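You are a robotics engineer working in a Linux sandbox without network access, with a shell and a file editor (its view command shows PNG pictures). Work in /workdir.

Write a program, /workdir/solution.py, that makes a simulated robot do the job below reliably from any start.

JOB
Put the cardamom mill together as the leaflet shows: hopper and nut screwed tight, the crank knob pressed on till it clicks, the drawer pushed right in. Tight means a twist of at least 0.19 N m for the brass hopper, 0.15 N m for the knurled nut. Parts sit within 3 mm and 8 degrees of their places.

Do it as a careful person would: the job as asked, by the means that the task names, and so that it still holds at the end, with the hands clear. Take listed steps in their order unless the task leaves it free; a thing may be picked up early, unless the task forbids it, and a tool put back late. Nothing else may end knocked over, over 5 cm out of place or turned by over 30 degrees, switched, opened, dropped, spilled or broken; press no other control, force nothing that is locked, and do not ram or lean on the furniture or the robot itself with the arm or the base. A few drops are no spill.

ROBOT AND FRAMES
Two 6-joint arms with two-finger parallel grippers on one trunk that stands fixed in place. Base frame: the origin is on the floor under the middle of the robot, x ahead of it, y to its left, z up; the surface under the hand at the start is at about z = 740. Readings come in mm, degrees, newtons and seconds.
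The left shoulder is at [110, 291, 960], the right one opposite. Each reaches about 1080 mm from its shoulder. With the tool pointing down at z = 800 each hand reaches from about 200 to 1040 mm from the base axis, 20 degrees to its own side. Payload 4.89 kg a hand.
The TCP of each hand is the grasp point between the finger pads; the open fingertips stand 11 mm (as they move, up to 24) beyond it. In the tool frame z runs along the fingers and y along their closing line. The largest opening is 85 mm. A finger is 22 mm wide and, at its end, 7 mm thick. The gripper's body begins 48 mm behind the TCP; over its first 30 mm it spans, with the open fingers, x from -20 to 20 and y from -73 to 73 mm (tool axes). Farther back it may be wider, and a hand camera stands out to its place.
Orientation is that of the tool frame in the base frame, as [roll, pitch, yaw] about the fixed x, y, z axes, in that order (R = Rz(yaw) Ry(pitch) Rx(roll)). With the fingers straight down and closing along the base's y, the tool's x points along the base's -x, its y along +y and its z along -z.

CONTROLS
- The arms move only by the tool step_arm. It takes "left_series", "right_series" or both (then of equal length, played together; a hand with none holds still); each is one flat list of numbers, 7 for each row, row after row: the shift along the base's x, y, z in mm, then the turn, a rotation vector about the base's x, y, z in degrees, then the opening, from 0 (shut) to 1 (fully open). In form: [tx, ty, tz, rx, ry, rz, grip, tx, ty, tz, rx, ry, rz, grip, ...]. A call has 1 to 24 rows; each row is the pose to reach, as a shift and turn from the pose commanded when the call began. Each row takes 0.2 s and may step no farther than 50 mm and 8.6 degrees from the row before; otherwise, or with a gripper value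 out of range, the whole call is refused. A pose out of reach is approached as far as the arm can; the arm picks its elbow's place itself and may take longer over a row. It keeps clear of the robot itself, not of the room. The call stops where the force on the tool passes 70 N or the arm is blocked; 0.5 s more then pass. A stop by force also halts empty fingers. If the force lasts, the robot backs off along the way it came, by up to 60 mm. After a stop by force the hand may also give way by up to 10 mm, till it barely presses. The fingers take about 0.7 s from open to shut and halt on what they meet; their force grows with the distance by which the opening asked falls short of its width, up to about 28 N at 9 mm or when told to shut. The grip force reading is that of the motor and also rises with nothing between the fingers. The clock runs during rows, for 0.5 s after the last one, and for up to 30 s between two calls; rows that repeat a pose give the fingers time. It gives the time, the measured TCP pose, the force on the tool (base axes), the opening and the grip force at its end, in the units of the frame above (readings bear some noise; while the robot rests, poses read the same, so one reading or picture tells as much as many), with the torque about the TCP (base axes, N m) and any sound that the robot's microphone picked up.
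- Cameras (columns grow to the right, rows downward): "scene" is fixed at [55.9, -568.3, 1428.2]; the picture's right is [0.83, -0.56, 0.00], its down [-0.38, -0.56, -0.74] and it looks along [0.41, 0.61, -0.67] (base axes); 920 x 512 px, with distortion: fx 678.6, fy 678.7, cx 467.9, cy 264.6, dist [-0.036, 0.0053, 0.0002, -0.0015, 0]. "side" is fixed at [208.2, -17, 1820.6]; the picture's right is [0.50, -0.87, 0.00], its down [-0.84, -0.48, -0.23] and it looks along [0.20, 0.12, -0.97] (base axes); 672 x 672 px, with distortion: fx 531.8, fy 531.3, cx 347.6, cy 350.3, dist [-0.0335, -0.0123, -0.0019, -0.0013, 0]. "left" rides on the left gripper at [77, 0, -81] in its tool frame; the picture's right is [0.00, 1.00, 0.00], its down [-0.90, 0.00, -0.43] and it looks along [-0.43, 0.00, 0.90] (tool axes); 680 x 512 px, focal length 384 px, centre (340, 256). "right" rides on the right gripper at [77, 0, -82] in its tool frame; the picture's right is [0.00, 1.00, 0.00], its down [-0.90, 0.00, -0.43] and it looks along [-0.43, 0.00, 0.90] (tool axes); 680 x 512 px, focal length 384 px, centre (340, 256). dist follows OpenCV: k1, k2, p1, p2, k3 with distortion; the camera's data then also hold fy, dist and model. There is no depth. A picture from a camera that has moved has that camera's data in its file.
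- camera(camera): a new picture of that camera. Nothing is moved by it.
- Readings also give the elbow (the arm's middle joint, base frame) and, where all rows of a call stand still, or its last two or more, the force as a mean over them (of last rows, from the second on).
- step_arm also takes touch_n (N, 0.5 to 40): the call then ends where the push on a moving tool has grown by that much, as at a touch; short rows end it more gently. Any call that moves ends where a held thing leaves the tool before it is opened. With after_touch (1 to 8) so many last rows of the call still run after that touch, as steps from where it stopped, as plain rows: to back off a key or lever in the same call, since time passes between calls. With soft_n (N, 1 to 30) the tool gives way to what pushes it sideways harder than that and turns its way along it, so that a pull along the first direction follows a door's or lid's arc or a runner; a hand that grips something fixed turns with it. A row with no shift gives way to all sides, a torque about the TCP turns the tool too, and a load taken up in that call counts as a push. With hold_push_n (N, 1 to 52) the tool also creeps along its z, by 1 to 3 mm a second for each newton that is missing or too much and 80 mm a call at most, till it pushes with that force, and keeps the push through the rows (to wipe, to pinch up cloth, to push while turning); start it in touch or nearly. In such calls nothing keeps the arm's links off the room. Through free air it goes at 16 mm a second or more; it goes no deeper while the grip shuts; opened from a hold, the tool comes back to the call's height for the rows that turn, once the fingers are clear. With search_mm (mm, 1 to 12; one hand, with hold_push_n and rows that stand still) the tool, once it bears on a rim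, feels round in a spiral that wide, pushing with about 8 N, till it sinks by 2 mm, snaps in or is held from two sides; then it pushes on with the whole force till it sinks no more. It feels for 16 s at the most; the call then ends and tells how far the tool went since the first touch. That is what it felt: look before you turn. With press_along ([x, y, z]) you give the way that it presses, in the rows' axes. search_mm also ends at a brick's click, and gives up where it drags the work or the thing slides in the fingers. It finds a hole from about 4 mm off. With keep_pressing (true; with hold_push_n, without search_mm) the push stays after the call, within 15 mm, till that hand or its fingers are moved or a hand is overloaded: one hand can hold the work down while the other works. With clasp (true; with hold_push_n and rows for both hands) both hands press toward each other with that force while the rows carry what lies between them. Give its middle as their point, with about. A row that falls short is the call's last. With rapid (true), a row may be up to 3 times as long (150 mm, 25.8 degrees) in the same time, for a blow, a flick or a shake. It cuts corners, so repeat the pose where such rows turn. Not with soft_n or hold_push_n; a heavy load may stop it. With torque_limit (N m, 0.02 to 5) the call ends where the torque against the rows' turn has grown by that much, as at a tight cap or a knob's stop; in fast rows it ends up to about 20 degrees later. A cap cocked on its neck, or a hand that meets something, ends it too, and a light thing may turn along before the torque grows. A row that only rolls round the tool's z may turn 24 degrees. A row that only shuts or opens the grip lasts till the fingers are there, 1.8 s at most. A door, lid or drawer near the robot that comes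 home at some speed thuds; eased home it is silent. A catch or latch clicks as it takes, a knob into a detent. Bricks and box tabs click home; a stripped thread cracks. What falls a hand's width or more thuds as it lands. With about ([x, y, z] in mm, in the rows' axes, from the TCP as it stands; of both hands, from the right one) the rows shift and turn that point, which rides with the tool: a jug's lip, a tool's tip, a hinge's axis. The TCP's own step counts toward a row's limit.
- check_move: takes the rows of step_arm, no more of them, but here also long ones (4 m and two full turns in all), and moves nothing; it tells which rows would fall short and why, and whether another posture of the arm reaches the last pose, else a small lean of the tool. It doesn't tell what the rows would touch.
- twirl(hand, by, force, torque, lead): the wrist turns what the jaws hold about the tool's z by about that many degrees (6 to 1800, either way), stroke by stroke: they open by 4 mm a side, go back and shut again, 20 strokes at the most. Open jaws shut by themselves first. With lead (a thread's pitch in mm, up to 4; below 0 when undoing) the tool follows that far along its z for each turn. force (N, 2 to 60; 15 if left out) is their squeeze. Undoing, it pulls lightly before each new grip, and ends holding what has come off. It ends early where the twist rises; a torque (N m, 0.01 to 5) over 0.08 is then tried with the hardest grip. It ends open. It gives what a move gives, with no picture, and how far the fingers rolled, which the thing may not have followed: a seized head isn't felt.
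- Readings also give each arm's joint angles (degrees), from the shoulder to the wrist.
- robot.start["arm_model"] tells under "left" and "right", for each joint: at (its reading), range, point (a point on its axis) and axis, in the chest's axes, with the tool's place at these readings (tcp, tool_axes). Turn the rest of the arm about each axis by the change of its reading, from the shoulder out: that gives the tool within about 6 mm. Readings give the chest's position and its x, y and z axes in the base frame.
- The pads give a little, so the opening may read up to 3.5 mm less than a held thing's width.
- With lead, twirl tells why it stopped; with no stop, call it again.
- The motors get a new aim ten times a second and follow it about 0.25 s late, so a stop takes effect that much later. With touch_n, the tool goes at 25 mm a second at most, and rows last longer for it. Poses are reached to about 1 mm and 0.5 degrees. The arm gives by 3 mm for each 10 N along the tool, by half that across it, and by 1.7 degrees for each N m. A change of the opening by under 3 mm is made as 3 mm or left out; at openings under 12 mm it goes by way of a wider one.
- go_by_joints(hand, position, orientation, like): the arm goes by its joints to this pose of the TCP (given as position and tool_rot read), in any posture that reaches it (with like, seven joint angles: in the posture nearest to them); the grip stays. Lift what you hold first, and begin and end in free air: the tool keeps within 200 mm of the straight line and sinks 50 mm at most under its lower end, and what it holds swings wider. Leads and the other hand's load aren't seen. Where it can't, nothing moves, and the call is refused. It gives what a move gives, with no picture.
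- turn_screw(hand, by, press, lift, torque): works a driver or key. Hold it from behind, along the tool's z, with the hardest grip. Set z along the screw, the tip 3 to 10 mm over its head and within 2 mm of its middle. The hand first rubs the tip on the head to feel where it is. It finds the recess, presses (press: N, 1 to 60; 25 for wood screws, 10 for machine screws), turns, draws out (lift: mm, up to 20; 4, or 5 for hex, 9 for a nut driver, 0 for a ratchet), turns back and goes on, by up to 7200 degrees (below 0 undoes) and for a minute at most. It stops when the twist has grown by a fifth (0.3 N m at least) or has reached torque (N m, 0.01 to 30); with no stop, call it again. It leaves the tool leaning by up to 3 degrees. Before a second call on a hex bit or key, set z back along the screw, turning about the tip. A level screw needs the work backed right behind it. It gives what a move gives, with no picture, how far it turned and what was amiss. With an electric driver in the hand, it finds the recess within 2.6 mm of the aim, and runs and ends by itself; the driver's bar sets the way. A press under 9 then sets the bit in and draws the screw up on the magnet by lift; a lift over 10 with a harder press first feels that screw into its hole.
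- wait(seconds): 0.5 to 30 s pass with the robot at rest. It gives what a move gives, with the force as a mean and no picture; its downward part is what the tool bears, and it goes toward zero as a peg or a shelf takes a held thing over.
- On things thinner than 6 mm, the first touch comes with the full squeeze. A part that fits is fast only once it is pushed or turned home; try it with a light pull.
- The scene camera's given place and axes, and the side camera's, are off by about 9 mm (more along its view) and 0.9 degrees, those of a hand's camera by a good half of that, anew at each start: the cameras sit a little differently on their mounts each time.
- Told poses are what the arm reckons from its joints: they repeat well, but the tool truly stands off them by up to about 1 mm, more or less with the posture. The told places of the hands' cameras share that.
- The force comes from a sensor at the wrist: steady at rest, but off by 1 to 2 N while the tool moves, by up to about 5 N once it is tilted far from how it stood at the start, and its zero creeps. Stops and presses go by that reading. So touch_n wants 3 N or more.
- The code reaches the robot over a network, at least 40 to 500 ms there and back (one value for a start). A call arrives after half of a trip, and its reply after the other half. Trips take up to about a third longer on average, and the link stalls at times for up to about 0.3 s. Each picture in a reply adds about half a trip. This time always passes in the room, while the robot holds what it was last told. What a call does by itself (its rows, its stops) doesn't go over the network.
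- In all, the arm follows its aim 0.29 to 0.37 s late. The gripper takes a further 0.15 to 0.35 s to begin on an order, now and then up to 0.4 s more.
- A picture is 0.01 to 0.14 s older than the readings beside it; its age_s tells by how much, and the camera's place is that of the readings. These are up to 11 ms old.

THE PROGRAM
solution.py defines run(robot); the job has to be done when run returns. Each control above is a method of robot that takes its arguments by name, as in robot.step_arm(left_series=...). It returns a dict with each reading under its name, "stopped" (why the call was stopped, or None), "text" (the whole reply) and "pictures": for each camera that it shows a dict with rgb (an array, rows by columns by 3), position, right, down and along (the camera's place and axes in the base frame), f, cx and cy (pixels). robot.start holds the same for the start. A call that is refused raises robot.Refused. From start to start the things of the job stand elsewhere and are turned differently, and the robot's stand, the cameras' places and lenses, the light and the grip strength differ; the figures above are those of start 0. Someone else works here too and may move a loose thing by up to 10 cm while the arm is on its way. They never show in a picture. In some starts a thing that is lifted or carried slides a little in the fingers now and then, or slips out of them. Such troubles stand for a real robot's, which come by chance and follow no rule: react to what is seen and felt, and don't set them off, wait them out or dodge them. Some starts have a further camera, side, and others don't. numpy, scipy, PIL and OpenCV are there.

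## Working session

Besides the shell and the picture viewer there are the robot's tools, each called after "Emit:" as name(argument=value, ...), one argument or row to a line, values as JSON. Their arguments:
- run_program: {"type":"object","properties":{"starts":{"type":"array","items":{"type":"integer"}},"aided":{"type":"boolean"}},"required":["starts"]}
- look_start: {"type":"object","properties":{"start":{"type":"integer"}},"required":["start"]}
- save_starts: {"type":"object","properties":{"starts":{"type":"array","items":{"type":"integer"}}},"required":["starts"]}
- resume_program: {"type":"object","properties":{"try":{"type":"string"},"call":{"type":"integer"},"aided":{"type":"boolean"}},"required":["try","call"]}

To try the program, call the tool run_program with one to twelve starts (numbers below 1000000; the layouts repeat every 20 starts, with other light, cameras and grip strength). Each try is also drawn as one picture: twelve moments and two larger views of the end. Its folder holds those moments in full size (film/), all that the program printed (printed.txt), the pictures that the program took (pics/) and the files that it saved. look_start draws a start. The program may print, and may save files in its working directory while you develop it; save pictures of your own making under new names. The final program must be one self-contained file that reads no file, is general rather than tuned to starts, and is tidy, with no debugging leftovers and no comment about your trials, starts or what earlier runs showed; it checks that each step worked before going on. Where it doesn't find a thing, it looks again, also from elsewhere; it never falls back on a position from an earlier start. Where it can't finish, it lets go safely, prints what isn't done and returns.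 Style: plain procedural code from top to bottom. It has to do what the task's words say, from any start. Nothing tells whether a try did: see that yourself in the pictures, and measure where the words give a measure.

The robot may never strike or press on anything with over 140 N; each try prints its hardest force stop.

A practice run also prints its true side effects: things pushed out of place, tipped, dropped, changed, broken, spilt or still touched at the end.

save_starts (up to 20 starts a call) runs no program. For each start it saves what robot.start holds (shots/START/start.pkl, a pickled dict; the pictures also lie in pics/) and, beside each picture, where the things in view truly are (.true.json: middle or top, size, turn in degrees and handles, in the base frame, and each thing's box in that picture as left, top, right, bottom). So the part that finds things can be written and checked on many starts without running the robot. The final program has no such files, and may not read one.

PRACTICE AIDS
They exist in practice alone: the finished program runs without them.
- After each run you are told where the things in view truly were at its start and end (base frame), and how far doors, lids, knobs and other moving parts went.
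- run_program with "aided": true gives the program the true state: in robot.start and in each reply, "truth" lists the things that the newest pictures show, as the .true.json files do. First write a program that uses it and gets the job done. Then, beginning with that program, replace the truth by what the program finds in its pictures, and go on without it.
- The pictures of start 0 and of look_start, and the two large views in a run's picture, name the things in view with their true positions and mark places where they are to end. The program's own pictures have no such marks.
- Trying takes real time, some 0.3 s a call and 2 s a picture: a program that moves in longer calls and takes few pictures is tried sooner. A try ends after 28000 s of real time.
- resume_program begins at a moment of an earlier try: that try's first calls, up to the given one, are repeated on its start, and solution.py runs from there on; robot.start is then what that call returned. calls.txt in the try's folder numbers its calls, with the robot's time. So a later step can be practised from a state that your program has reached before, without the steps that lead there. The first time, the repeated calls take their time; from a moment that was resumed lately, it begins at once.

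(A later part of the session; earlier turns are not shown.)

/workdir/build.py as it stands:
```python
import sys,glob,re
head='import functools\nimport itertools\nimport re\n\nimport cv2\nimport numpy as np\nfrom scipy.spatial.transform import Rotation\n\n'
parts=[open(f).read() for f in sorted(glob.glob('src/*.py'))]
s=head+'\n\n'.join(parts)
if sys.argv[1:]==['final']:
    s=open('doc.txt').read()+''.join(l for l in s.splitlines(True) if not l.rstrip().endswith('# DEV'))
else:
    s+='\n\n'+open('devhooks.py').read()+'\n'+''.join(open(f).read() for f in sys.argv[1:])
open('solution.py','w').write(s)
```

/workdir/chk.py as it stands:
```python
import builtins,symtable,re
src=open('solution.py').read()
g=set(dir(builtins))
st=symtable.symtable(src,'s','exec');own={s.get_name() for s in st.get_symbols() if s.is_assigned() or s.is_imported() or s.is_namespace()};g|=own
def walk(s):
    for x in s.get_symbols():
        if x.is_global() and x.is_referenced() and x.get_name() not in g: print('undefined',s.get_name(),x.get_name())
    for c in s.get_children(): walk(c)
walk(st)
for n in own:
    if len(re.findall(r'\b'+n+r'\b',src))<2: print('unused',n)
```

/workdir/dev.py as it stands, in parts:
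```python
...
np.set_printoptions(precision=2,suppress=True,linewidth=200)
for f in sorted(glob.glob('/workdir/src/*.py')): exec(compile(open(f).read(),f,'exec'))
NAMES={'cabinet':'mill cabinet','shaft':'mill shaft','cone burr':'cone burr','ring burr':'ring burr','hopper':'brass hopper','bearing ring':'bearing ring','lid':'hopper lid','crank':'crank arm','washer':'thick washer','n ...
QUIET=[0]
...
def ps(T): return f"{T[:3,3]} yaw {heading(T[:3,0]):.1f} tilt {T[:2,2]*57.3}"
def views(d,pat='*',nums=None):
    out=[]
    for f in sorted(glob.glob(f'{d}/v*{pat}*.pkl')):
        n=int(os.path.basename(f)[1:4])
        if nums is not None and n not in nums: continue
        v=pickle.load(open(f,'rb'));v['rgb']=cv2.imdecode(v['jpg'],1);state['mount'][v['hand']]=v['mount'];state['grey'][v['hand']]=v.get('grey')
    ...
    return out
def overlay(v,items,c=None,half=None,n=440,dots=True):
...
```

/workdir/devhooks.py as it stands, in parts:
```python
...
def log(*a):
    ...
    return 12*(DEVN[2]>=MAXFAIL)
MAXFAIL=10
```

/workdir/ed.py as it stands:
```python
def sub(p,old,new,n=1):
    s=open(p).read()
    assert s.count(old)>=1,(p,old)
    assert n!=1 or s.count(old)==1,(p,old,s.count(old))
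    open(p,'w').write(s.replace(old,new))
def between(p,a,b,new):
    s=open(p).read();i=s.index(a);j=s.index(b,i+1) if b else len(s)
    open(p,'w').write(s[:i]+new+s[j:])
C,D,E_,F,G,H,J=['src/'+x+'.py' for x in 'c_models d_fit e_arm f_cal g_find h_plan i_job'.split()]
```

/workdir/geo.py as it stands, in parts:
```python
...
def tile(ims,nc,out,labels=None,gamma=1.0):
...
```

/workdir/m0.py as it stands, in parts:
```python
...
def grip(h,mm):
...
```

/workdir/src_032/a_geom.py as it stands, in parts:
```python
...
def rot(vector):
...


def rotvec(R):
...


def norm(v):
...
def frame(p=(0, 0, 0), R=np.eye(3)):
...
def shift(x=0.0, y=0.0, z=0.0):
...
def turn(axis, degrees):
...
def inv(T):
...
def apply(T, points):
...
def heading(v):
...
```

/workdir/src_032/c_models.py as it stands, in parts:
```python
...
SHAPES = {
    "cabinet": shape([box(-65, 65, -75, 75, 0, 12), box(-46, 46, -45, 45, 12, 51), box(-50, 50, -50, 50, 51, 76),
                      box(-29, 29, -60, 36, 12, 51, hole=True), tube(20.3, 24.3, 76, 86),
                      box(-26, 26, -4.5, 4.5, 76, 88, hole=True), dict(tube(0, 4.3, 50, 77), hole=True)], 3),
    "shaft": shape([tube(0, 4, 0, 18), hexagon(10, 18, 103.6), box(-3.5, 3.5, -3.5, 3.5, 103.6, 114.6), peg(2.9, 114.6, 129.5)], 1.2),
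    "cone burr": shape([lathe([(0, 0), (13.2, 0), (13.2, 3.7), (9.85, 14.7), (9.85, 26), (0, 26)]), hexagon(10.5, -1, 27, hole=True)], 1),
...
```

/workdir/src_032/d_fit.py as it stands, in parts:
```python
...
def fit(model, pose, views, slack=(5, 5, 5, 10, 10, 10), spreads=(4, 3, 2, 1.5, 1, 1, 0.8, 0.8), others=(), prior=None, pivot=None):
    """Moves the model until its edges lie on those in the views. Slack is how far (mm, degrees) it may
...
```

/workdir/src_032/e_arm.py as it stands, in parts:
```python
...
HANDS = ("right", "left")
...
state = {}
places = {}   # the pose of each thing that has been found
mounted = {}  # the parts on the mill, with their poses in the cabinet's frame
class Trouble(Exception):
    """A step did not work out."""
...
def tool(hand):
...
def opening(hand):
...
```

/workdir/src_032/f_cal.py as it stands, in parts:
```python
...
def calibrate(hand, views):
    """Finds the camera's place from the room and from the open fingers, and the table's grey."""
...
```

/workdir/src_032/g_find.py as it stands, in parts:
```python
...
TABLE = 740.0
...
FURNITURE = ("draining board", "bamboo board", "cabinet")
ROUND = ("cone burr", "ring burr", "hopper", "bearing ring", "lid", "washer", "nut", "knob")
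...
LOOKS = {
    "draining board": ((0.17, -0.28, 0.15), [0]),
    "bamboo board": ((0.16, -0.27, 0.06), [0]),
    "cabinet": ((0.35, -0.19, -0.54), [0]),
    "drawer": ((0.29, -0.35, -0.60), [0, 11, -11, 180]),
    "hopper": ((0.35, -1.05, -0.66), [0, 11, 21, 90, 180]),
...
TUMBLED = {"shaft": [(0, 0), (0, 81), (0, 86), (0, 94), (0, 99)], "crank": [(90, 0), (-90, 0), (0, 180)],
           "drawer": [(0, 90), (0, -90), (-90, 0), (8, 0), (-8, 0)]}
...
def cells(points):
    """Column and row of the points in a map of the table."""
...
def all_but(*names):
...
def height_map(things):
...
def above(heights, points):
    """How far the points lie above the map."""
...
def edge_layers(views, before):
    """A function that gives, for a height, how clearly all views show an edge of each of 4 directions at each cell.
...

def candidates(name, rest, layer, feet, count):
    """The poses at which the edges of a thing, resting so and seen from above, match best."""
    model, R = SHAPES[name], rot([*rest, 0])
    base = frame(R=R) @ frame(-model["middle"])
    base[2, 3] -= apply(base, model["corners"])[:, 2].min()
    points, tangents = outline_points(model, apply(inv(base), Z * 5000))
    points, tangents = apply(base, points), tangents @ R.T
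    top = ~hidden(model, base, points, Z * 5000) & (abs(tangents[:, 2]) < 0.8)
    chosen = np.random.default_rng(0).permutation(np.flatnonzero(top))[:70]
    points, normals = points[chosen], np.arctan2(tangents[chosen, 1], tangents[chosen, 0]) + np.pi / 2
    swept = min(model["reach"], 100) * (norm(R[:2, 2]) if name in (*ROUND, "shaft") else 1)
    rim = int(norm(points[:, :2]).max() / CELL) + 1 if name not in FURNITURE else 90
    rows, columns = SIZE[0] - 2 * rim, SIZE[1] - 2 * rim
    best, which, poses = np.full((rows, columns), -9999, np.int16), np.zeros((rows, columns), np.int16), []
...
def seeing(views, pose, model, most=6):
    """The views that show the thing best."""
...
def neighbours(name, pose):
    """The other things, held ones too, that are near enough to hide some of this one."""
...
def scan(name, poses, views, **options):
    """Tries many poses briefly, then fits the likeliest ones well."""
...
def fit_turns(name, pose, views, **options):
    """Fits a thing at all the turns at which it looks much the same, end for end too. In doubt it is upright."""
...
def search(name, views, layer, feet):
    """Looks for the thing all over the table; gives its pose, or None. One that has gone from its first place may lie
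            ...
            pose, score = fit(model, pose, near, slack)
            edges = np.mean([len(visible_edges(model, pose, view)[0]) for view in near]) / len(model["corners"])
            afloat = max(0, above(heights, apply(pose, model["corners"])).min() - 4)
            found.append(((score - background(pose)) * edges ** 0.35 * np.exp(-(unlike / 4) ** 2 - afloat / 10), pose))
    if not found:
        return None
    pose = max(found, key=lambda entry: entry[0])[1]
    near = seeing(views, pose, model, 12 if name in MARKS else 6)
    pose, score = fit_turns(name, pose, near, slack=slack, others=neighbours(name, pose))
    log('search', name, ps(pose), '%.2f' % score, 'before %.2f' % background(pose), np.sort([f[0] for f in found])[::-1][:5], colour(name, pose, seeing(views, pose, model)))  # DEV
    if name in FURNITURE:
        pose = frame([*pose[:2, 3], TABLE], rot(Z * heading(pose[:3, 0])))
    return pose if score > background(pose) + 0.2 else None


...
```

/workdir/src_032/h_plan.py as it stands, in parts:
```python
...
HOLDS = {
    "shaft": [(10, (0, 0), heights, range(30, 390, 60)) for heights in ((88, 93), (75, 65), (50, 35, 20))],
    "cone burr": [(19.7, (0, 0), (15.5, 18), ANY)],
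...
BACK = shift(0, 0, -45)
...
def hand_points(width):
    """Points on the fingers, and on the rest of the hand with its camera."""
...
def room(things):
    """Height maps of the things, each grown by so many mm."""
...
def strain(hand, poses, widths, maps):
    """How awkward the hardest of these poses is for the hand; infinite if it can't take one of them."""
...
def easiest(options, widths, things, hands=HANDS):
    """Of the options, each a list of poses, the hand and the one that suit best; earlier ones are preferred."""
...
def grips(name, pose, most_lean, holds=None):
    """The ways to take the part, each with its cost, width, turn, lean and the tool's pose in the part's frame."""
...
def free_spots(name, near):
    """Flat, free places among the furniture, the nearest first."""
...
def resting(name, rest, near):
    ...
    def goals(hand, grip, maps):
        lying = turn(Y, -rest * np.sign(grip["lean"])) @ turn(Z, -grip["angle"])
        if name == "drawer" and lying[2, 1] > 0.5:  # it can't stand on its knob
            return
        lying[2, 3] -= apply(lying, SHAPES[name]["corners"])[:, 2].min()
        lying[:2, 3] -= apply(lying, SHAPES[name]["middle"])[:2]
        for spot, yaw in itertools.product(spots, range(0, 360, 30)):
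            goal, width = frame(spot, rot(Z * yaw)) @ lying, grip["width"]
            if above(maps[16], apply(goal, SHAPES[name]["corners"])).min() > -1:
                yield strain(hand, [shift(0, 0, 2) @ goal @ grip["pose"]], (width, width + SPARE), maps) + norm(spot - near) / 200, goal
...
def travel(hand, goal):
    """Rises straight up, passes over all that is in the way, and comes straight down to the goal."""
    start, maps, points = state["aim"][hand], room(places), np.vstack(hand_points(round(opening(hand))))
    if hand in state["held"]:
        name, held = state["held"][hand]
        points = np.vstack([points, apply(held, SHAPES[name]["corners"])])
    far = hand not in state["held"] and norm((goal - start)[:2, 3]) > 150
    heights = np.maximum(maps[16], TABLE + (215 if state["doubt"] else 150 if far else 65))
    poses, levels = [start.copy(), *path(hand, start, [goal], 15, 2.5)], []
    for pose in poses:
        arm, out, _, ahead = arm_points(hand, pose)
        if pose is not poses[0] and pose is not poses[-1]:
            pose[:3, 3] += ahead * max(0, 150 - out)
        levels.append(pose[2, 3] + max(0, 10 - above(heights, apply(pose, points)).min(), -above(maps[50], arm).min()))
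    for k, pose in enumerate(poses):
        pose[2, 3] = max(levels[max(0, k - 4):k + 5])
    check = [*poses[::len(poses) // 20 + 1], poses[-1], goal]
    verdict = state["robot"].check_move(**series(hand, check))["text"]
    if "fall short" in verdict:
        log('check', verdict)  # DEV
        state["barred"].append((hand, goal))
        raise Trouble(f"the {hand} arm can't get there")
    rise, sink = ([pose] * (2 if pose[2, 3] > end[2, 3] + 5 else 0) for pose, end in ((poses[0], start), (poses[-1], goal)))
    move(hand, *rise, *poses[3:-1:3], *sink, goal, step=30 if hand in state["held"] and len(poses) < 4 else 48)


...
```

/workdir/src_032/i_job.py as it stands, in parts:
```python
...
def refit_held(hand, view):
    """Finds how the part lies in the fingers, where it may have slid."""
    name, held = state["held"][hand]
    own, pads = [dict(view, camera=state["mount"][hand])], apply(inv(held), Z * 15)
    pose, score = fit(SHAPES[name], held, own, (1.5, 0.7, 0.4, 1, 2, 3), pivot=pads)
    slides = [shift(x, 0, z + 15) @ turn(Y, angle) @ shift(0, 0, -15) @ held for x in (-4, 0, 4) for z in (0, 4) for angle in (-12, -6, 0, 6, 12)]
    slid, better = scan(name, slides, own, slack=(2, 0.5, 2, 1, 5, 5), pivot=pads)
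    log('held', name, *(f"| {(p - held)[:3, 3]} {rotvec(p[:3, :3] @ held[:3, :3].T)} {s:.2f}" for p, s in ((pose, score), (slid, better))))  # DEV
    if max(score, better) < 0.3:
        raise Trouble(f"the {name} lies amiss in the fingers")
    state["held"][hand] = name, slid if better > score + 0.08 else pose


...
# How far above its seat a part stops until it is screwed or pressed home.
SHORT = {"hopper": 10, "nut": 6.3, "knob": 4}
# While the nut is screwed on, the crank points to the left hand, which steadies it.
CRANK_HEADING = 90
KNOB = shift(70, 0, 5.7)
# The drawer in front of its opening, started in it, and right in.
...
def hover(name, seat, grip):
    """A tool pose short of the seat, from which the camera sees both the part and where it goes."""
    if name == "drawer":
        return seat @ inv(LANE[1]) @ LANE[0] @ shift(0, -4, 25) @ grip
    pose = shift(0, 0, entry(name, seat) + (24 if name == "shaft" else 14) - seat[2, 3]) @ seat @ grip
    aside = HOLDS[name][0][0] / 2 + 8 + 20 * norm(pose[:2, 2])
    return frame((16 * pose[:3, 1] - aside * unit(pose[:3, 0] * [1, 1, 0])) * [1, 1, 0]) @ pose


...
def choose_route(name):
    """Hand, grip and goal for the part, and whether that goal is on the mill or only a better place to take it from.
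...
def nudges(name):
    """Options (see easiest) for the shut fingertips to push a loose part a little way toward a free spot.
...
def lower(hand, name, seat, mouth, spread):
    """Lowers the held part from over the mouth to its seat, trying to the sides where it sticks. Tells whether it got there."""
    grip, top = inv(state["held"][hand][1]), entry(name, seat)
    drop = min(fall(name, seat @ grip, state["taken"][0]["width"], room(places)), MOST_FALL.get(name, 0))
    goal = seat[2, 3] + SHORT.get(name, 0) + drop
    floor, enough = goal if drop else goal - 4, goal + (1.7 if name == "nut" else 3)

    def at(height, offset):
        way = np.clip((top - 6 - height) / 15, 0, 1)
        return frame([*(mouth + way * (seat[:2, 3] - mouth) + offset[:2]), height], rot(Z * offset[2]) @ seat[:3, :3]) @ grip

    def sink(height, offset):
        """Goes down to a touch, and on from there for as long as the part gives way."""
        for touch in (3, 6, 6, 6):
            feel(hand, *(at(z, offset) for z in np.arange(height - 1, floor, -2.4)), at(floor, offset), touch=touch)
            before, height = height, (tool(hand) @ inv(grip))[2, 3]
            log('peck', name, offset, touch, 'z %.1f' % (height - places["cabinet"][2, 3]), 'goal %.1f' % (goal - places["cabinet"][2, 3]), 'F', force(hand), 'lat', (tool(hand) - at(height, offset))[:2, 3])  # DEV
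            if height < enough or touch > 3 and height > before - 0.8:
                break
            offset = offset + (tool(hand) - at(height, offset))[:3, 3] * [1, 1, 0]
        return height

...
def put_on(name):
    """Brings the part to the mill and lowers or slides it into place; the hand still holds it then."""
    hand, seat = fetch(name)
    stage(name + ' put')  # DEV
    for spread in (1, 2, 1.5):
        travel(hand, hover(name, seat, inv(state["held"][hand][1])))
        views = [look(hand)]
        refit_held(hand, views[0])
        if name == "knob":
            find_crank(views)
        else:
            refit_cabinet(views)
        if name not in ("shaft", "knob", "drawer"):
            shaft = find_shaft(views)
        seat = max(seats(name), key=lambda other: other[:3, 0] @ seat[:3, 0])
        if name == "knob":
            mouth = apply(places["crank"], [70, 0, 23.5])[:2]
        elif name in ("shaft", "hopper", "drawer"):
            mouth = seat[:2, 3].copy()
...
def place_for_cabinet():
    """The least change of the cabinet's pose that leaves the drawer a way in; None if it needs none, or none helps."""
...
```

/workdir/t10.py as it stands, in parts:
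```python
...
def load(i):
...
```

View /tmp/o.png

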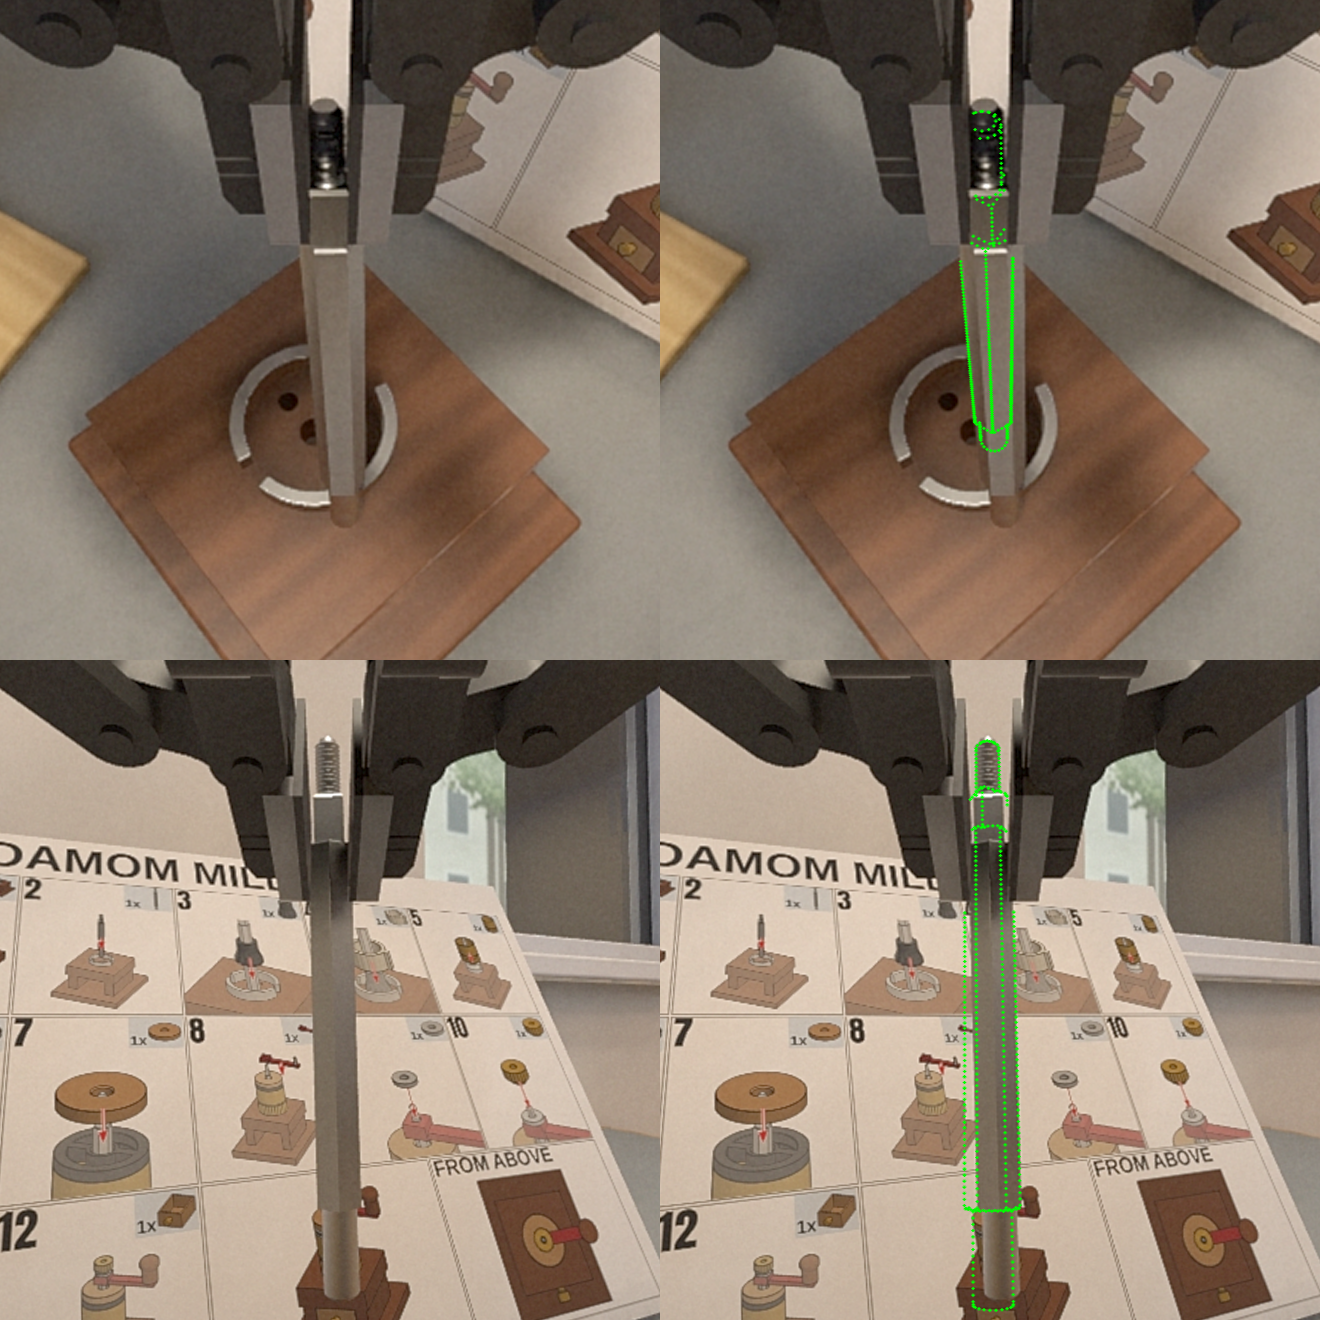

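```bash
cd /workdir && cat > t23.py <<'EOF'
"""search in a later survey: t23.py dir name firstview surveys"""
from dev import *
import sys
d,name=sys.argv[1:3];name=name.replace('_',' ')
QUIET[0]=1
V0=views(d,nums=range(1,13));state['grey'].clear()
V13=views(d,nums=[13,14]);P0=V13[0]['places'];SHAPES['leaflet']=V13[0]['leaflet']
for h in HANDS: calibrate(h,[v for v in V0 if v['hand']==h])
state['first']=V0,P0;QUIET[0]=0
for i,n0 in enumerate(map(int,sys.argv[3:])):
    t0=time.time();V=views(d,nums=range(n0,n0+12));places.clear();places.update(V[0]['places']);places.pop(name,None);mounted.clear();mounted.update(V[0]['mounted'])
    layer=edge_layers(V,V0)
    for s in (2,4):
        state['surveys']=s
        print('##',name,n0,s,end=' ');search(name,V,layer,np.add([0,10,18],TABLE));print('  %.0fs'%(time.time()-t0),flush=True)
    if os.environ.get('AT'):
        at=np.array(eval(os.environ['AT']))
        for only in (True,False):
            C=candidates(name,(0,90),functools.partial(layer,only_new=only),np.add([0,10,18],TABLE),200)
            for k,p in enumerate(C):
                if norm((apply(p,SHAPES[name]['middle'])-at)[:2])<9: print(only,k,apply(p,SHAPES[name]['middle']),ps(p),fit(SHAPES[name],p,seeing(V,p,SHAPES[name]),(4,4,3,10,10,10))[1])
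EOF
AT="[382,-173,762]" python3 t23.py runs/032_start148 nut 170 182
```

```text
## nut 170 2 flips nut [0.31 0.26]
search nut [ 384.44 -170.57  748.89] yaw -0.2 tilt [-0.22 -1.54] 0.34 before 0.18 [0.07 0.07 0.05 0.03] [ 0.34 -0.87 -0.46]
  6s
## nut 170 4 flips nut [0.31 0.26]
search nut [ 384.44 -170.57  748.89] yaw -0.2 tilt [-0.22 -1.54] 0.34 before 0.18 [0.07 0.07 0.05] [ 0.34 -0.87 -0.46]
  8s
True 90 [ 380.  -176.   762.8] [ 385.54 -170.95  762.8 ] yaw -137.6 tilt [-42.35 -38.6 ] 0.2651918192602263
## nut 182 2 flips nut [0.27 0.19]
search nut [ 383.34 -173.93  744.39] yaw 103.8 tilt [-9.96 14.95] 0.36 before 0.18 [0.09 0.07 0.06 0.03 0.01] [ 0.34 -0.88 -0.49]
  7s
## nut 182 4 flips nut [0.26 0.21]
search nut [ 383.34 -173.92  744.36] yaw -2.6 tilt [-9.97 14.95] 0.35 before 0.18 [0.09 0.09 0.07 0.03 0.02] [ 0.3  -0.79 -0.4 ]
  10s
True 32 [ 376.  -174.   762.8] [ 382.99 -171.29  762.8 ] yaw -158.8 tilt [-53.43 -20.7 ] 0.336220561134335
True 124 [ 386.  -170.   752.8] [ 379.62 -166.05  752.8 ] yaw -31.8 tilt [ 48.72 -30.16] 0.27543157740410523
```

```bash
cd /workdir && cat > t24.py <<'EOF'
from dev import *
import sys
d='runs/032_start148';name='nut'
def resting_poses(name, near):
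    model, heights = SHAPES[name], height_map(all_but(name))
    for rest in [(0,a) for a in LOOKS[name][1]]+TUMBLED.get(name,[]):
        for yaw in range(0, 360 if rest[1]%180 or name not in ROUND else 1, 20):
            pose = frame([*near[:2], 0], rot(Z*yaw) @ rot([*rest, 0])) @ frame(-model["middle"])
            pose[2,3] -= above(heights, apply(pose, model["corners"])).min()
            yield pose
for nums,at in ((range(170,182),[384.4,-170.6]),(range(182,194),[381.5,-172]),([167,168],[388,-176]),([164,165],[373,-169])):
    V=views(d,nums=list(nums));places.clear();places.update(V[0]['places']);places.pop(name,None);SHAPES['leaflet']=V[0]['leaflet']
    t0=time.time();P=list(resting_poses(name,np.array(at)));near=seeing(V,P[0],SHAPES[name])
    p,s=scan(name,P,near,slack=(4,4,3,10,10,10))
    print(len(P),len(near),apply(p,SHAPES[name]['middle']),ps(p),s,time.time()-t0)
    print(np.sort([fit(SHAPES[name],q,near,(4,4,3,10,10,10))[1] for q in P])[::-1][:10])
EOF
python3 t24.py
```

```text
38 5 [ 381.97 -172.68  761.74] [ 385.65 -179.21  761.89] yaw -44.9 tilt [-28.12  49.91] 0.4900310264745425 0.5564408302307129
[0.49 0.37 0.37 0.37 0.33 0.33 0.32 0.32 0.32 0.32]
38 5 [ 382.05 -172.22  761.2 ] [ 385.76 -178.73  761.3 ] yaw -100.6 tilt [-28.37  49.78] 0.5355648714477176 0.6088380813598633
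[0.53 0.53 0.52 0.34 0.33 0.33 0.33 0.32 0.32 0.31]
38 2 [ 387.38 -176.1   760.91] [ 381.89 -181.21  760.85] yaw 41.9 tilt [41.97 39.01] 0.23814901962053678 0.38737988471984863
[0.24 0.24 0.22 0.22 0.22 0.22 0.22 0.21 0.21 0.21]
38 2 [ 371.44 -171.28  752.23] [ 371.63 -171.16  744.73] yaw -1.2 tilt [-1.43 -0.9 ] 0.5571376743707578 0.4405217170715332
[0.56 0.38 0.37 0.37 0.37 0.36 0.36 0.35 0.34 0.32]
```

```bash
cd /workdir && cat > p38.py <<'EOF'
from ed import *
sub(H,'for heights in ((88, 93), (75, 65), (50, 35, 20))]','for heights in ((74, 79), (66,), (50, 35, 20))]')
sub(H,'''    start, maps, points = state["aim"][hand], room(places), np.vstack(hand_points(round(opening(hand))))
    if hand in state["held"]:
        name, held = state["held"][hand]
        points = np.vstack([points, apply(held, SHAPES[name]["corners"])])
''','''    start, maps, points = state["aim"][hand], room(places), np.vstack(hand_points(round(opening(hand))))
    if hand in state["held"]:
        name, held = state["held"][hand]
        points = np.vstack([points, apply(held, SHAPES[name]["corners"])])
    gap = 30 if hand in state["held"] else 10  # what is held may slide down in the fingers
''')
sub(H,'max(0, 10 - above(heights','max(0, gap - above(heights')
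sub(J,'(24 if name == "shaft" else 14)','(32 if name == "shaft" else 14)')
sub(J,'''    slides = [shift(x, 0, z + 15) @ turn(Y, angle) @ shift(0, 0, -15) @ held for x in (-4, 0, 4) for z in (0, 4) for angle in (-12, -6, 0, 6, 12)]
''','''    slides = [shift(x, 0, z + 15) @ turn(Y, angle) @ shift(0, 0, -15) @ held
              for x in (-4, 0, 4) for z in range(0, 20 if name == "shaft" else 8, 4) for angle in (-12, -6, 0, 6, 12)]
''')
sub(J,'''SHORT = {"hopper": 10, "nut": 6.3, "knob": 4}
''','''SHORT = {"hopper": 10, "nut": 6.3, "knob": 4}
# How much higher it may seem to stop and yet be past all that could catch it.
LEEWAY = {"shaft": 9, "lid": 8, "crank": 6, "washer": 7, "nut": 1.7, "knob": 7}
''')
sub(J,'goal + (1.7 if name == "nut" else 3)','goal + LEEWAY.get(name, 3)')
sub(J,'if height < enough or touch > 3','if height < min(enough, goal + 3) or touch > 3')
sub(G,'''def candidates(name, rest, layer, feet, count):
    """The poses at which the edges of a thing, resting so and seen from above, match best."""
    model, R = SHAPES[name], rot([*rest, 0])
    base = frame(R=R) @ frame(-model["middle"])
    base[2, 3] -= apply(base, model["corners"])[:, 2].min()
''','''def laid(name, R):
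    """The pose of a thing that is turned so, with its middle over the origin and its lowest point at height 0."""
    pose = frame(R=R) @ frame(-SHAPES[name]["middle"])
    return shift(0, 0, -apply(pose, SHAPES[name]["corners"])[:, 2].min()) @ pose


def candidates(name, rest, layer, feet, count):
    """The poses at which the edges of a thing, resting so and seen from above, match best."""
    model, R = SHAPES[name], rot([*rest, 0])
    base = laid(name, R)
''')
sub(G,'''    pose, score = fit_turns(name, pose, near, slack=slack, others=neighbours(name, pose))
''','''    options = dict(slack=slack, others=neighbours(name, pose))
    pose, score = fit_turns(name, pose, near, **options)
    if score < 0.45 and name not in FURNITURE:
        # It may well be there, but lie in another way.
        spot = frame(apply(pose, model["middle"]))
        poses = [spot @ laid(name, rot(Z * yaw) @ rot([*rest, 0])) for rest in rests for yaw in range(0, 360, 20)]
        poses = [shift(0, 0, -above(heights, apply(at, model["corners"])).min()) @ at for at in poses]
        other, better = fit_turns(name, scan(name, poses, near, **options)[0], near, **options)
        log('other way', name, '%.2f %.2f' % (score, better), ps(other))  # DEV
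        pose, score = (other, better) if better > score + 0.05 else (pose, score)
''')
sub(H,'''        lying = turn(Y, -rest * np.sign(grip["lean"])) @ turn(Z, -grip["angle"])
        if name == "drawer" and lying[2, 1] > 0.5:  # it can't stand on its knob
            return
        lying[2, 3] -= apply(lying, SHAPES[name]["corners"])[:, 2].min()
        lying[:2, 3] -= apply(lying, SHAPES[name]["middle"])[:2]
''','''        lying = laid(name, rot(Y * -rest * np.sign(grip["lean"])) @ rot(Z * -grip["angle"]))
        if name == "drawer" and lying[2, 1] > 0.5:  # it can't stand on its knob
            return
''')
EOF
python3 p38.py && sed -i 's/MAXFAIL=10/MAXFAIL=22/' devhooks.py && python3 build.py && python3 chk.py && python3 t23.py runs/032_start148 nut 170 182; cat t15.py
```

```text
unused json
unused run
unused os
## nut 170 2 flips nut [0.31 0.26]
flips nut [0.46 0.28]
other way nut 0.34 0.49 [ 385.64 -179.2   762.02] yaw -104.2 tilt [-27.98  49.99]
search nut [ 385.64 -179.2   762.02] yaw -104.2 tilt [-27.98  49.99] 0.49 before 0.18 [0.07 0.07 0.05 0.03] [ 0.31 -1.21 -0.45]
  9s
## nut 170 4 flips nut [0.31 0.26]
flips nut [0.46 0.28]
other way nut 0.34 0.49 [ 385.64 -179.2   762.02] yaw -104.2 tilt [-27.98  49.99]
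search nut [ 385.64 -179.2   762.02] yaw -104.2 tilt [-27.98  49.99] 0.49 before 0.18 [0.07 0.07 0.05] [ 0.31 -1.21 -0.45]
  14s
## nut 182 2 flips nut [0.27 0.19]
flips nut [0.5  0.21]
other way nut 0.36 0.53 [ 385.76 -178.73  761.33] yaw -70.8 tilt [-28.4   49.76]
search nut [ 385.76 -178.73  761.33] yaw -70.8 tilt [-28.4   49.76] 0.53 before 0.18 [0.09 0.07 0.06 0.03 0.01] [ 0.33 -1.24 -0.48]
  7s
## nut 182 4 flips nut [0.26 0.21]
flips nut [0.5  0.21]
other way nut 0.35 0.53 [ 385.75 -178.73  761.32] yaw -102.7 tilt [-28.35  49.79]
search nut [ 385.75 -178.73  761.32] yaw -102.7 tilt [-28.35  49.79] 0.53 before 0.18 [0.09 0.09 0.07 0.03 0.02] [ 0.33 -1.24 -0.48]
  11s
"""planner stress test with dropped parts: t15.py seed n"""
from dev import *
import sys,collections
QUIET[0]=1
rng=np.random.default_rng(int(sys.argv[1]));res=collections.defaultdict(list);bad=[]
names=list(SEATS)
RESTS={'shaft':[90,90,0],'cone burr':[0,99,99,180],'ring burr':[0,90],'hopper':[0,90,180],'bearing ring':[0,180],'lid':[0],'crank':[0,170,90,-90],'washer':[0],'nut':[0,90,180],'knob':[0,83,83,180],'drawer':[0,180,-90]}
for it in range(int(sys.argv[2])):
    i=rng.integers(20);n=names[it%len(names)] if len(sys.argv)<4 else sys.argv[3]
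    P,SHAPES['leaflet'],_,_=pickle.load(open(f'places{i}.pkl','rb'));places.clear();places.update(P);mounted.clear()
    state['breadth']=max([600] + [abs(places[name][1, 3]) + 390 for name in FURNITURE if name in places])
    G=place_for_cabinet() if i in(3,8) else None
    if G is not None: places['cabinet']=G
    C=places['cabinet']
    for m in names[:names.index(n)]: places[m]=seats(m)[0];mounted[m]=inv(C)@places[m]
    rest=rng.choice(RESTS[n]);H=height_map(all_but(n));o=places[n][:3,3]
    for _ in range(100):
        p=o+(C[:3,3]-o)*rng.uniform(0,0.8)+rng.normal(0,35,3)
        T=turn(Z,rng.uniform(0,360))@turn(X if n in('crank','drawer') and abs(rest)==90 else Y,rest)@frame(-SHAPES[n]['middle']);T[:2,3]+=p[:2]
        c=apply(T,SHAPES[n]['corners']);h=c[:,2]-above(H,c)
        if h.max()==h.min() and h.max()<755: T[2,3]+=h.max()-c[:,2].min();break
    else: continue
    places[n]=T;t0=time.time();out='loop'
    try:
        for k in range(4):
            hand,g,goal,direct=choose_route(n);places[n]=goal
            if direct: out=str(k);break
    except Trouble: out='NO'
    if out in('NO','loop'): bad.append((int(i),n,T))
    res[n,int(rest)].append(out+('(%.0fs)'%(time.time()-t0) if time.time()-t0>12 else ''))
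for k in sorted(res): print(k,' '.join(res[k]))
pickle.dump(bad,open(f'bad{sys.argv[1]}.pkl','wb'))
```

```bash
cd /workdir && cat > t22.py <<'EOF'
from dev import *
ims=[]
for n in (21,55,86):
    v=views('runs/032_start148',nums=[n])[0]
    held=v['held']['left'][1];own=[dict(v,camera=v['picture']['mount'])];pads=apply(inv(held),Z*15)
    t0=time.time()
    P=[shift(x,0,z+15)@turn(Y,a)@shift(0,0,-15)@held@turn(Z,r) for x in (-4,0,4) for z in range(0,20,4) for a in (-12,-6,0,6,12) for r in (0,30,-30)]
    p,s=scan('shaft',P,own,slack=(2,.5,2,1,5,5),pivot=pads)
    print(v['opening'],'%.2f'%s,apply(p,pads)-Z*15,rotvec(p[:3,:3]@held[:3,:3].T),time.time()-t0)
    ims+=[overlay(v,[(SHAPES['shaft'],v['tool']@p)],dots=1,n=440,half=75)]
tile(ims,3,'/tmp/o.png')
EOF
python3 t22.py
```

```text
7.3 0.66 [ 5.24 -0.04  3.6 ] [ -2.23  13.91 -29.49] 1.8040759563446045
9.9 0.75 [-2.32  4.44  5.58] [29.78  1.66  8.51] 2.165264129638672
11.7 0.74 [-0.73 -0.98  0.89] [-0.35  0.42  0.44] 2.4022209644317627
```

View /tmp/o.png

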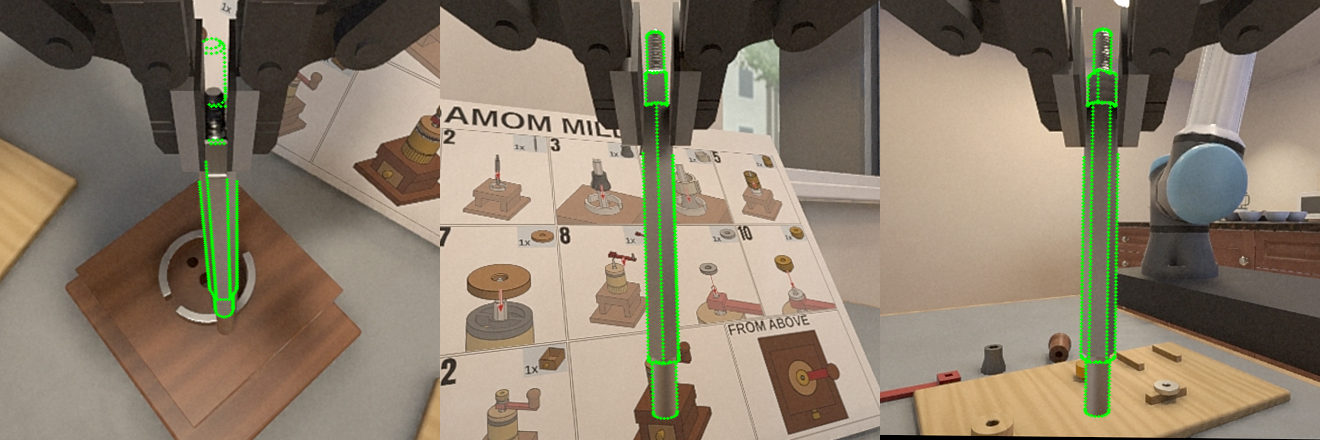

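```bash
cd /workdir && cat > p39.py <<'EOF'
from ed import *
sub(J,'''    slides = [shift(x, 0, z + 15) @ turn(Y, angle) @ shift(0, 0, -15) @ held
              for x in (-4, 0, 4) for z in range(0, 20 if name == "shaft" else 8, 4) for angle in (-12, -6, 0, 6, 12)]
''','''    drops, rolls = (range(0, 20, 4), (0, 30, -30)) if name == "shaft" else ((0, 4), (0,))
    slides = [shift(x, 0, z + 15) @ turn(Y, angle) @ shift(0, 0, -15) @ held @ turn(Z, roll)
              for x, z, angle, roll in itertools.product((-4, 0, 4), drops, (-12, -6, 0, 6, 12), rolls)]
''')
sub(J,'''        if name == "knob":
            mouth = apply(places["crank"], [70, 0, 23.5])[:2]
''','''        if name == "shaft":  # it may have rolled in the fingers, and any turn will do
            seat[:3, :3] = rot(Z * heading((tool(hand) @ state["held"][hand][1])[:3, 0]))
        if name == "knob":
            mouth = apply(places["crank"], [70, 0, 23.5])[:2]
''')
EOF
python3 p39.py && python3 build.py && python3 chk.py
python3 - <<'EOF'
import re
for f in ('t15.py','t16.py','t9.py'):
    s=open('/workdir/'+f).read()
    if 'def choose(' not in s:
        s=s.replace('choose_route(','choose(').replace('from dev import *','from dev import *\ndef choose(n):\n    r=choose_route(n)\n    if r is None: raise Trouble("no way")\n    return r',1)
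        open('/workdir/'+f,'w').write(s)
EOF
cat t9.py; export OMP_NUM_THREADS=1 OPENBLAS_NUM_THREADS=1; (timeout 560 python3 t15.py 7 30 shaft > o1.txt 2>&1 &) ; timeout 560 python3 t9.py $(seq 0 19) > o0.txt 2>&1; cat o0.txt | cut -c1-220; cat o1.txt
```

```text
unused json
unused os
unused run
from dev import *
def choose(n):
    r=choose_route(n)
    if r is None: raise Trouble("no way")
    return r
import sys
QUIET[0]=1
for i in map(int,sys.argv[1:]):
    t0=time.time();P,SHAPES['leaflet'],_,_=pickle.load(open(f'places{i}.pkl','rb'));places.clear();places.update(P);mounted.clear()
    state['breadth']=max([600] + [abs(places[name][1, 3]) + 390 for name in FURNITURE if name in places])
    C=places['cabinet'];G=place_for_cabinet();out=f'{i}: '
    if G is not None: out+='SHIFT '+ps(inv(C)@G)[:30];C=places['cabinet']=G
    for n in SEATS:
        try:
            for k in range(3):
                hand,g,goal,direct=choose(n);state['hand']=hand;grip=g['pose']
                a,b=to_numbers(hand,places[n]@grip),to_numbers(hand,goal@grip)
                out+=f" | {n[:4]} {hand[0]}{'' if direct else ' STAGE'} {norm(a[3:5]):.0f}/{norm(b[3:5]):.0f}"+(f" c{g['cost']}" if g['cost']>.3 else '')
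                if direct:
                    d=fall(n,goal@grip,g['width'],room(all_but(n)))
                    if d>3: out+=f' f{d:.0f}'
                places[n]=goal
                if direct: break
        except Trouble as e: out+=f' | {e}';places[n]=seats(n)[0]
        mounted[n]=inv(C)@places[n]
        if n=='knob':
            A=C@turn(Z,heading(C[:3,0])-heading(places['crank'][:3,0]))@inv(C)
            crank=places['crank'];poses=[pointing(apply(crank, [62, 0, 4]), heading(crank[:3, 0]), lean) @ shift(0, 0, -23) for lean in (60, 52,45)]
            out+=' fork '+''.join('+' if easiest([[pose, pose @ BACK]], [45], all_but("crank","knob"), ["left"])[0] else '-' for pose in poses)
            for m in('crank','knob'): places[m]=A@places[m]
    h,p=easiest(pushes(C,52),[0],all_but('drawer'));out+=f" push {h} {norm(to_numbers(h,p[0])[3:5]) if h else -1:.0f}"
    print(out,'%.0fs'%(time.time()-t0),flush=True)
0:  | shaf r 0/0 | cone r 0/0 f26 | ring l 30/30 | hopp l 1/0 | bear l 1/0 | lid l 10/10 | cran r 8/10 | wash r 2/0 | nut r 2/0 | knob r 1/0 fork +++ | draw l 30/30 push left 10 26s
1:  | shaf l 0/0 | cone r 1/0 f26 | ring l 30/30 | hopp l 0/0 | bear l 1/0 | lid l 0/0 | cran r 5/10 | wash r 8/0 | nut r 1/0 | knob r 44/40 fork +++ | draw l 30/30 push left 10 11s
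2:  | shaf r 0/0 | cone r STAGE 48/50 c0.6 | cone r 0/0 f26 | ring l 30/30 | hopp l 15/0 | bear l 1/0 | lid l 0/0 | cran r 8/0 | wash r 3/0 | nut r 4/0 | knob r 0/0 fork +++ | draw l 10/10 push right 10 14s
3: SHIFT [-0. 40.  0.] yaw -12.0 tilt [ | shaf r 0/0 | cone r 0/0 f26 | ring l 30/30 | hopp l 1/0 | bear l 1/0 | lid l 1/0 | cran r 21/20 c1.0 | wash r 1/0 | nut r 0/0 | knob r STAGE 44/70 | knob r 0/0 fork +++ | draw l 
4:  | shaf r 0/0 | cone r 2/0 f26 | ring l 15/30 | hopp l 1/0 | bear l 0/0 | lid l 1/0 | cran r 10/10 c1.0 | wash r 2/0 | nut r 2/0 | knob r STAGE 42/70 | knob r 0/0 fork +++ | draw l 10/10 push left 10 12s
5:  | shaf r 0/0 | cone r 1/0 f26 | ring l 30/30 | hopp l 1/0 | bear l 1/0 | lid l 1/0 | cran r 2/10 | wash r 3/0 | nut r 2/0 | knob r 23/60 fork +++ | draw r 10/10 push right 10 8s
6:  | shaf r 0/0 | cone r 1/0 f26 | ring l 30/30 | hopp l 10/0 | bear l 1/0 | lid l 17/0 | cran r 8/0 | wash r 3/0 | nut r 2/0 | knob r 0/0 fork +++ | draw r 10/10 push right 10 16s
7:  | shaf r 0/0 | cone r 0/0 f26 | ring l 29/30 | hopp l 1/0 | bear l 1/0 | lid l 1/0 | cran r 0/0 | wash r 3/0 | nut r 2/0 | knob r 43/40 fork +++ | draw l 10/10 push left 10 9s
8: SHIFT [ 0. 20.  0.] yaw -12.0 tilt [ | shaf l 0/0 | cone r 1/0 f26 | ring l 30/30 | hopp l 0/0 | bear r 10/10 | lid l 1/0 | cran r 1/0 c1.0 | wash r 1/0 | nut r 2/0 | knob r 22/60 fork +++ | draw l 9/0 push left 10 11
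9:  | shaf r 0/0 | cone r 1/0 f26 | ring l 30/30 | hopp l 1/0 | bear l 0/0 | lid l 0/0 | cran r 0/0 | wash r 3/0 | nut r 1/0 | knob r 32/50 c1.2 fork +++ | draw r 10/10 push right 10 7s
10:  | shaf r 0/0 | cone r 3/30 | ring l 30/30 | hopp l 0/0 | bear l 1/0 | lid l 0/0 | cran r 20/20 c1.0 | wash r 2/0 | nut r 2/0 | knob r 43/40 fork +++ | draw r 0/0 push right 10 8s
11:  | shaf r 0/0 | cone r 1/0 f26 | ring l 30/30 | hopp l 0/0 | bear l 0/0 | lid l 0/0 | cran r 9/0 c0.5 | wash r 6/0 | nut r 1/0 | knob r 0/0 fork +++ | draw r 10/10 push right 10 8s
12:  | shaf r 0/0 | cone r 0/0 f26 | ring l 30/30 | hopp l 1/0 | bear l 0/0 | lid l 12/0 | cran r 10/10 c1.0 | wash r 5/0 | nut r 2/0 | knob r 43/40 fork +++ | draw l 10/10 push left 10 7s
13:  | shaf r 0/0 | cone r 0/0 f26 | ring l 19/30 | hopp l 16/0 | bear l 2/0 | lid l 0/0 | cran r 0/0 | wash r 7/0 | nut r 4/0 | knob r 34/50 fork +++ | draw l 10/10 push left 10 6s
14:  | shaf r 0/0 | cone r STAGE 39/60 c0.6 | cone r 0/0 f26 | ring l 17/30 | hopp l 1/0 | bear l 0/0 | lid l 0/0 | cran r 1/0 c1.0 | wash r 4/0 | nut r 1/0 | knob r 0/0 fork +++ | draw l 0/0 push left 10 9s
15:  | shaf l 0/0 | cone r 1/0 f26 | ring l 30/30 | hopp l 0/0 | bear l 1/0 | lid l 8/10 | cran r 3/0 | wash r 2/0 | nut r 2/0 | knob r 1/0 fork +++ | draw l STAGE 20/20 | draw l 0/0 push left 10 10s
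16:  | shaf r 0/0 | cone r 1/0 f26 | ring r 30/30 | hopp l 19/0 | bear l 1/0 | lid l 0/0 | cran r 7/0 c1.0 | wash r 5/0 | nut r 2/0 | knob r 23/60 c0.6 fork +++ | draw r 10/10 push right 10 7s
17:  | shaf r 0/0 | cone r 0/0 f26 | ring l 32/30 | hopp l 10/0 | bear l 0/0 | lid l 12/0 | cran r 0/0 c1.0 | wash r 1/0 | nut r 1/0 | knob l 24/60 c1.2 fork +++ | draw l 10/10 push left 10 6s
18:  | shaf r 0/0 | cone r STAGE 47/50 c1.45 | cone r 0/0 f26 | ring r 16/30 | hopp l 0/0 | bear l 0/0 | lid l 18/0 | cran r 0/0 | wash r 1/0 | nut r 4/0 | knob r STAGE 11/70 | knob r 0/0 fork +++ | draw r 10/10 push rig
19:  | shaf r 10/10 | cone r 11/10 f26 | ring l 30/30 | hopp l 1/0 | bear l 21/0 | lid l 0/0 | cran r 1/0 | wash r 1/0 | nut r 2/0 | knob r 33/50 fork +++ | draw r 10/10 push right 10 7s
('shaft', 0) 0 0 0 0 0 0 0 0 0
('shaft', 90) 0 0 1 0 NO NO 0 1 NO NO NO 0 NO 0 1 1 1 1 0 0 NO
```

```bash
cd /workdir && cat > t25.py <<'EOF'
from dev import *
import sys
QUIET[0]=1
bad=pickle.load(open(sys.argv[1],'rb'));ims=[]
for i,n,T in bad:
    P,SHAPES['leaflet'],_,_=pickle.load(open(f'places{i}.pkl','rb'));places.clear();places.update(P);mounted.clear()
    state['breadth']=max([600] + [abs(places[name][1, 3]) + 390 for name in FURNITURE if name in places])
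    G=place_for_cabinet() if i in(3,8) else None
    if G is not None: places['cabinet']=G
    places[n]=T
    H=height_map(all_but(n));im=cv2.applyColorMap(np.clip(np.sqrt(H-740)*22,0,255).astype(np.uint8),cv2.COLORMAP_VIRIDIS)[...,::-1].copy()
    a,b=cells(apply(T,[[0,0,0],[0,0,129]]));cv2.line(im,tuple(map(int,a)),tuple(map(int,b)),(255,0,0),3);cv2.circle(im,tuple(map(int,b)),4,(255,255,255),-1)
    c=(a+b)//2;im=np.pad(im,((100,100),(100,100),(0,0)))[c[1]:c[1]+200,c[0]:c[0]+200]
    ims.append(cv2.resize(im,(330,330)))
    ways=list(grips(n,T,180));maps=room(all_but(n))
    ok=[(h,g['lean'],round(g['cost'],2)) for g in ways for h in HANDS if strain(h,[T@g['pose'],T@g['pose']@BACK],(10,18),maps)<np.inf]
    h,p=easiest(list(nudges(n)),[0],all_but(n))
    print(i,ps(T),len(ways),len(ok),sorted(set(o[1] for o in ok)),'spots',len(free_spots(n,T[:3,3])),'nudge',h)
tile(ims,4,'/tmp/o.png')
EOF
python3 t25.py bad7.pkl
```

```text
18 [ 539.12 -170.58  745.  ] yaw -173.1 tilt [-56.89  -6.86] 498 0 [] spots 3 nudge None
2 [581.98 -93.32 745.  ] yaw 167.7 tilt [-55.98  12.21] 498 0 [] spots 6 nudge right
16 [ 518.61 -233.82  745.  ] yaw 4.8 tilt [57.1   4.77] 498 0 [] spots 5 nudge right
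5 [ 619.03 -135.52  745.  ] yaw -162.2 tilt [-54.57 -17.47] 498 0 [] spots 3 nudge right
13 [557.98 -78.71 745.  ] yaw -0.2 tilt [57.3 -0.2] 498 0 [] spots 6 nudge None
0 [564.34   6.83 745.  ] yaw -166.0 tilt [-55.6  -13.86] 498 0 [] spots 5 nudge right
18 [ 404.94 -171.33  745.  ] yaw -2.0 tilt [57.26 -2.04] 498 0 [] spots 3 nudge right
```

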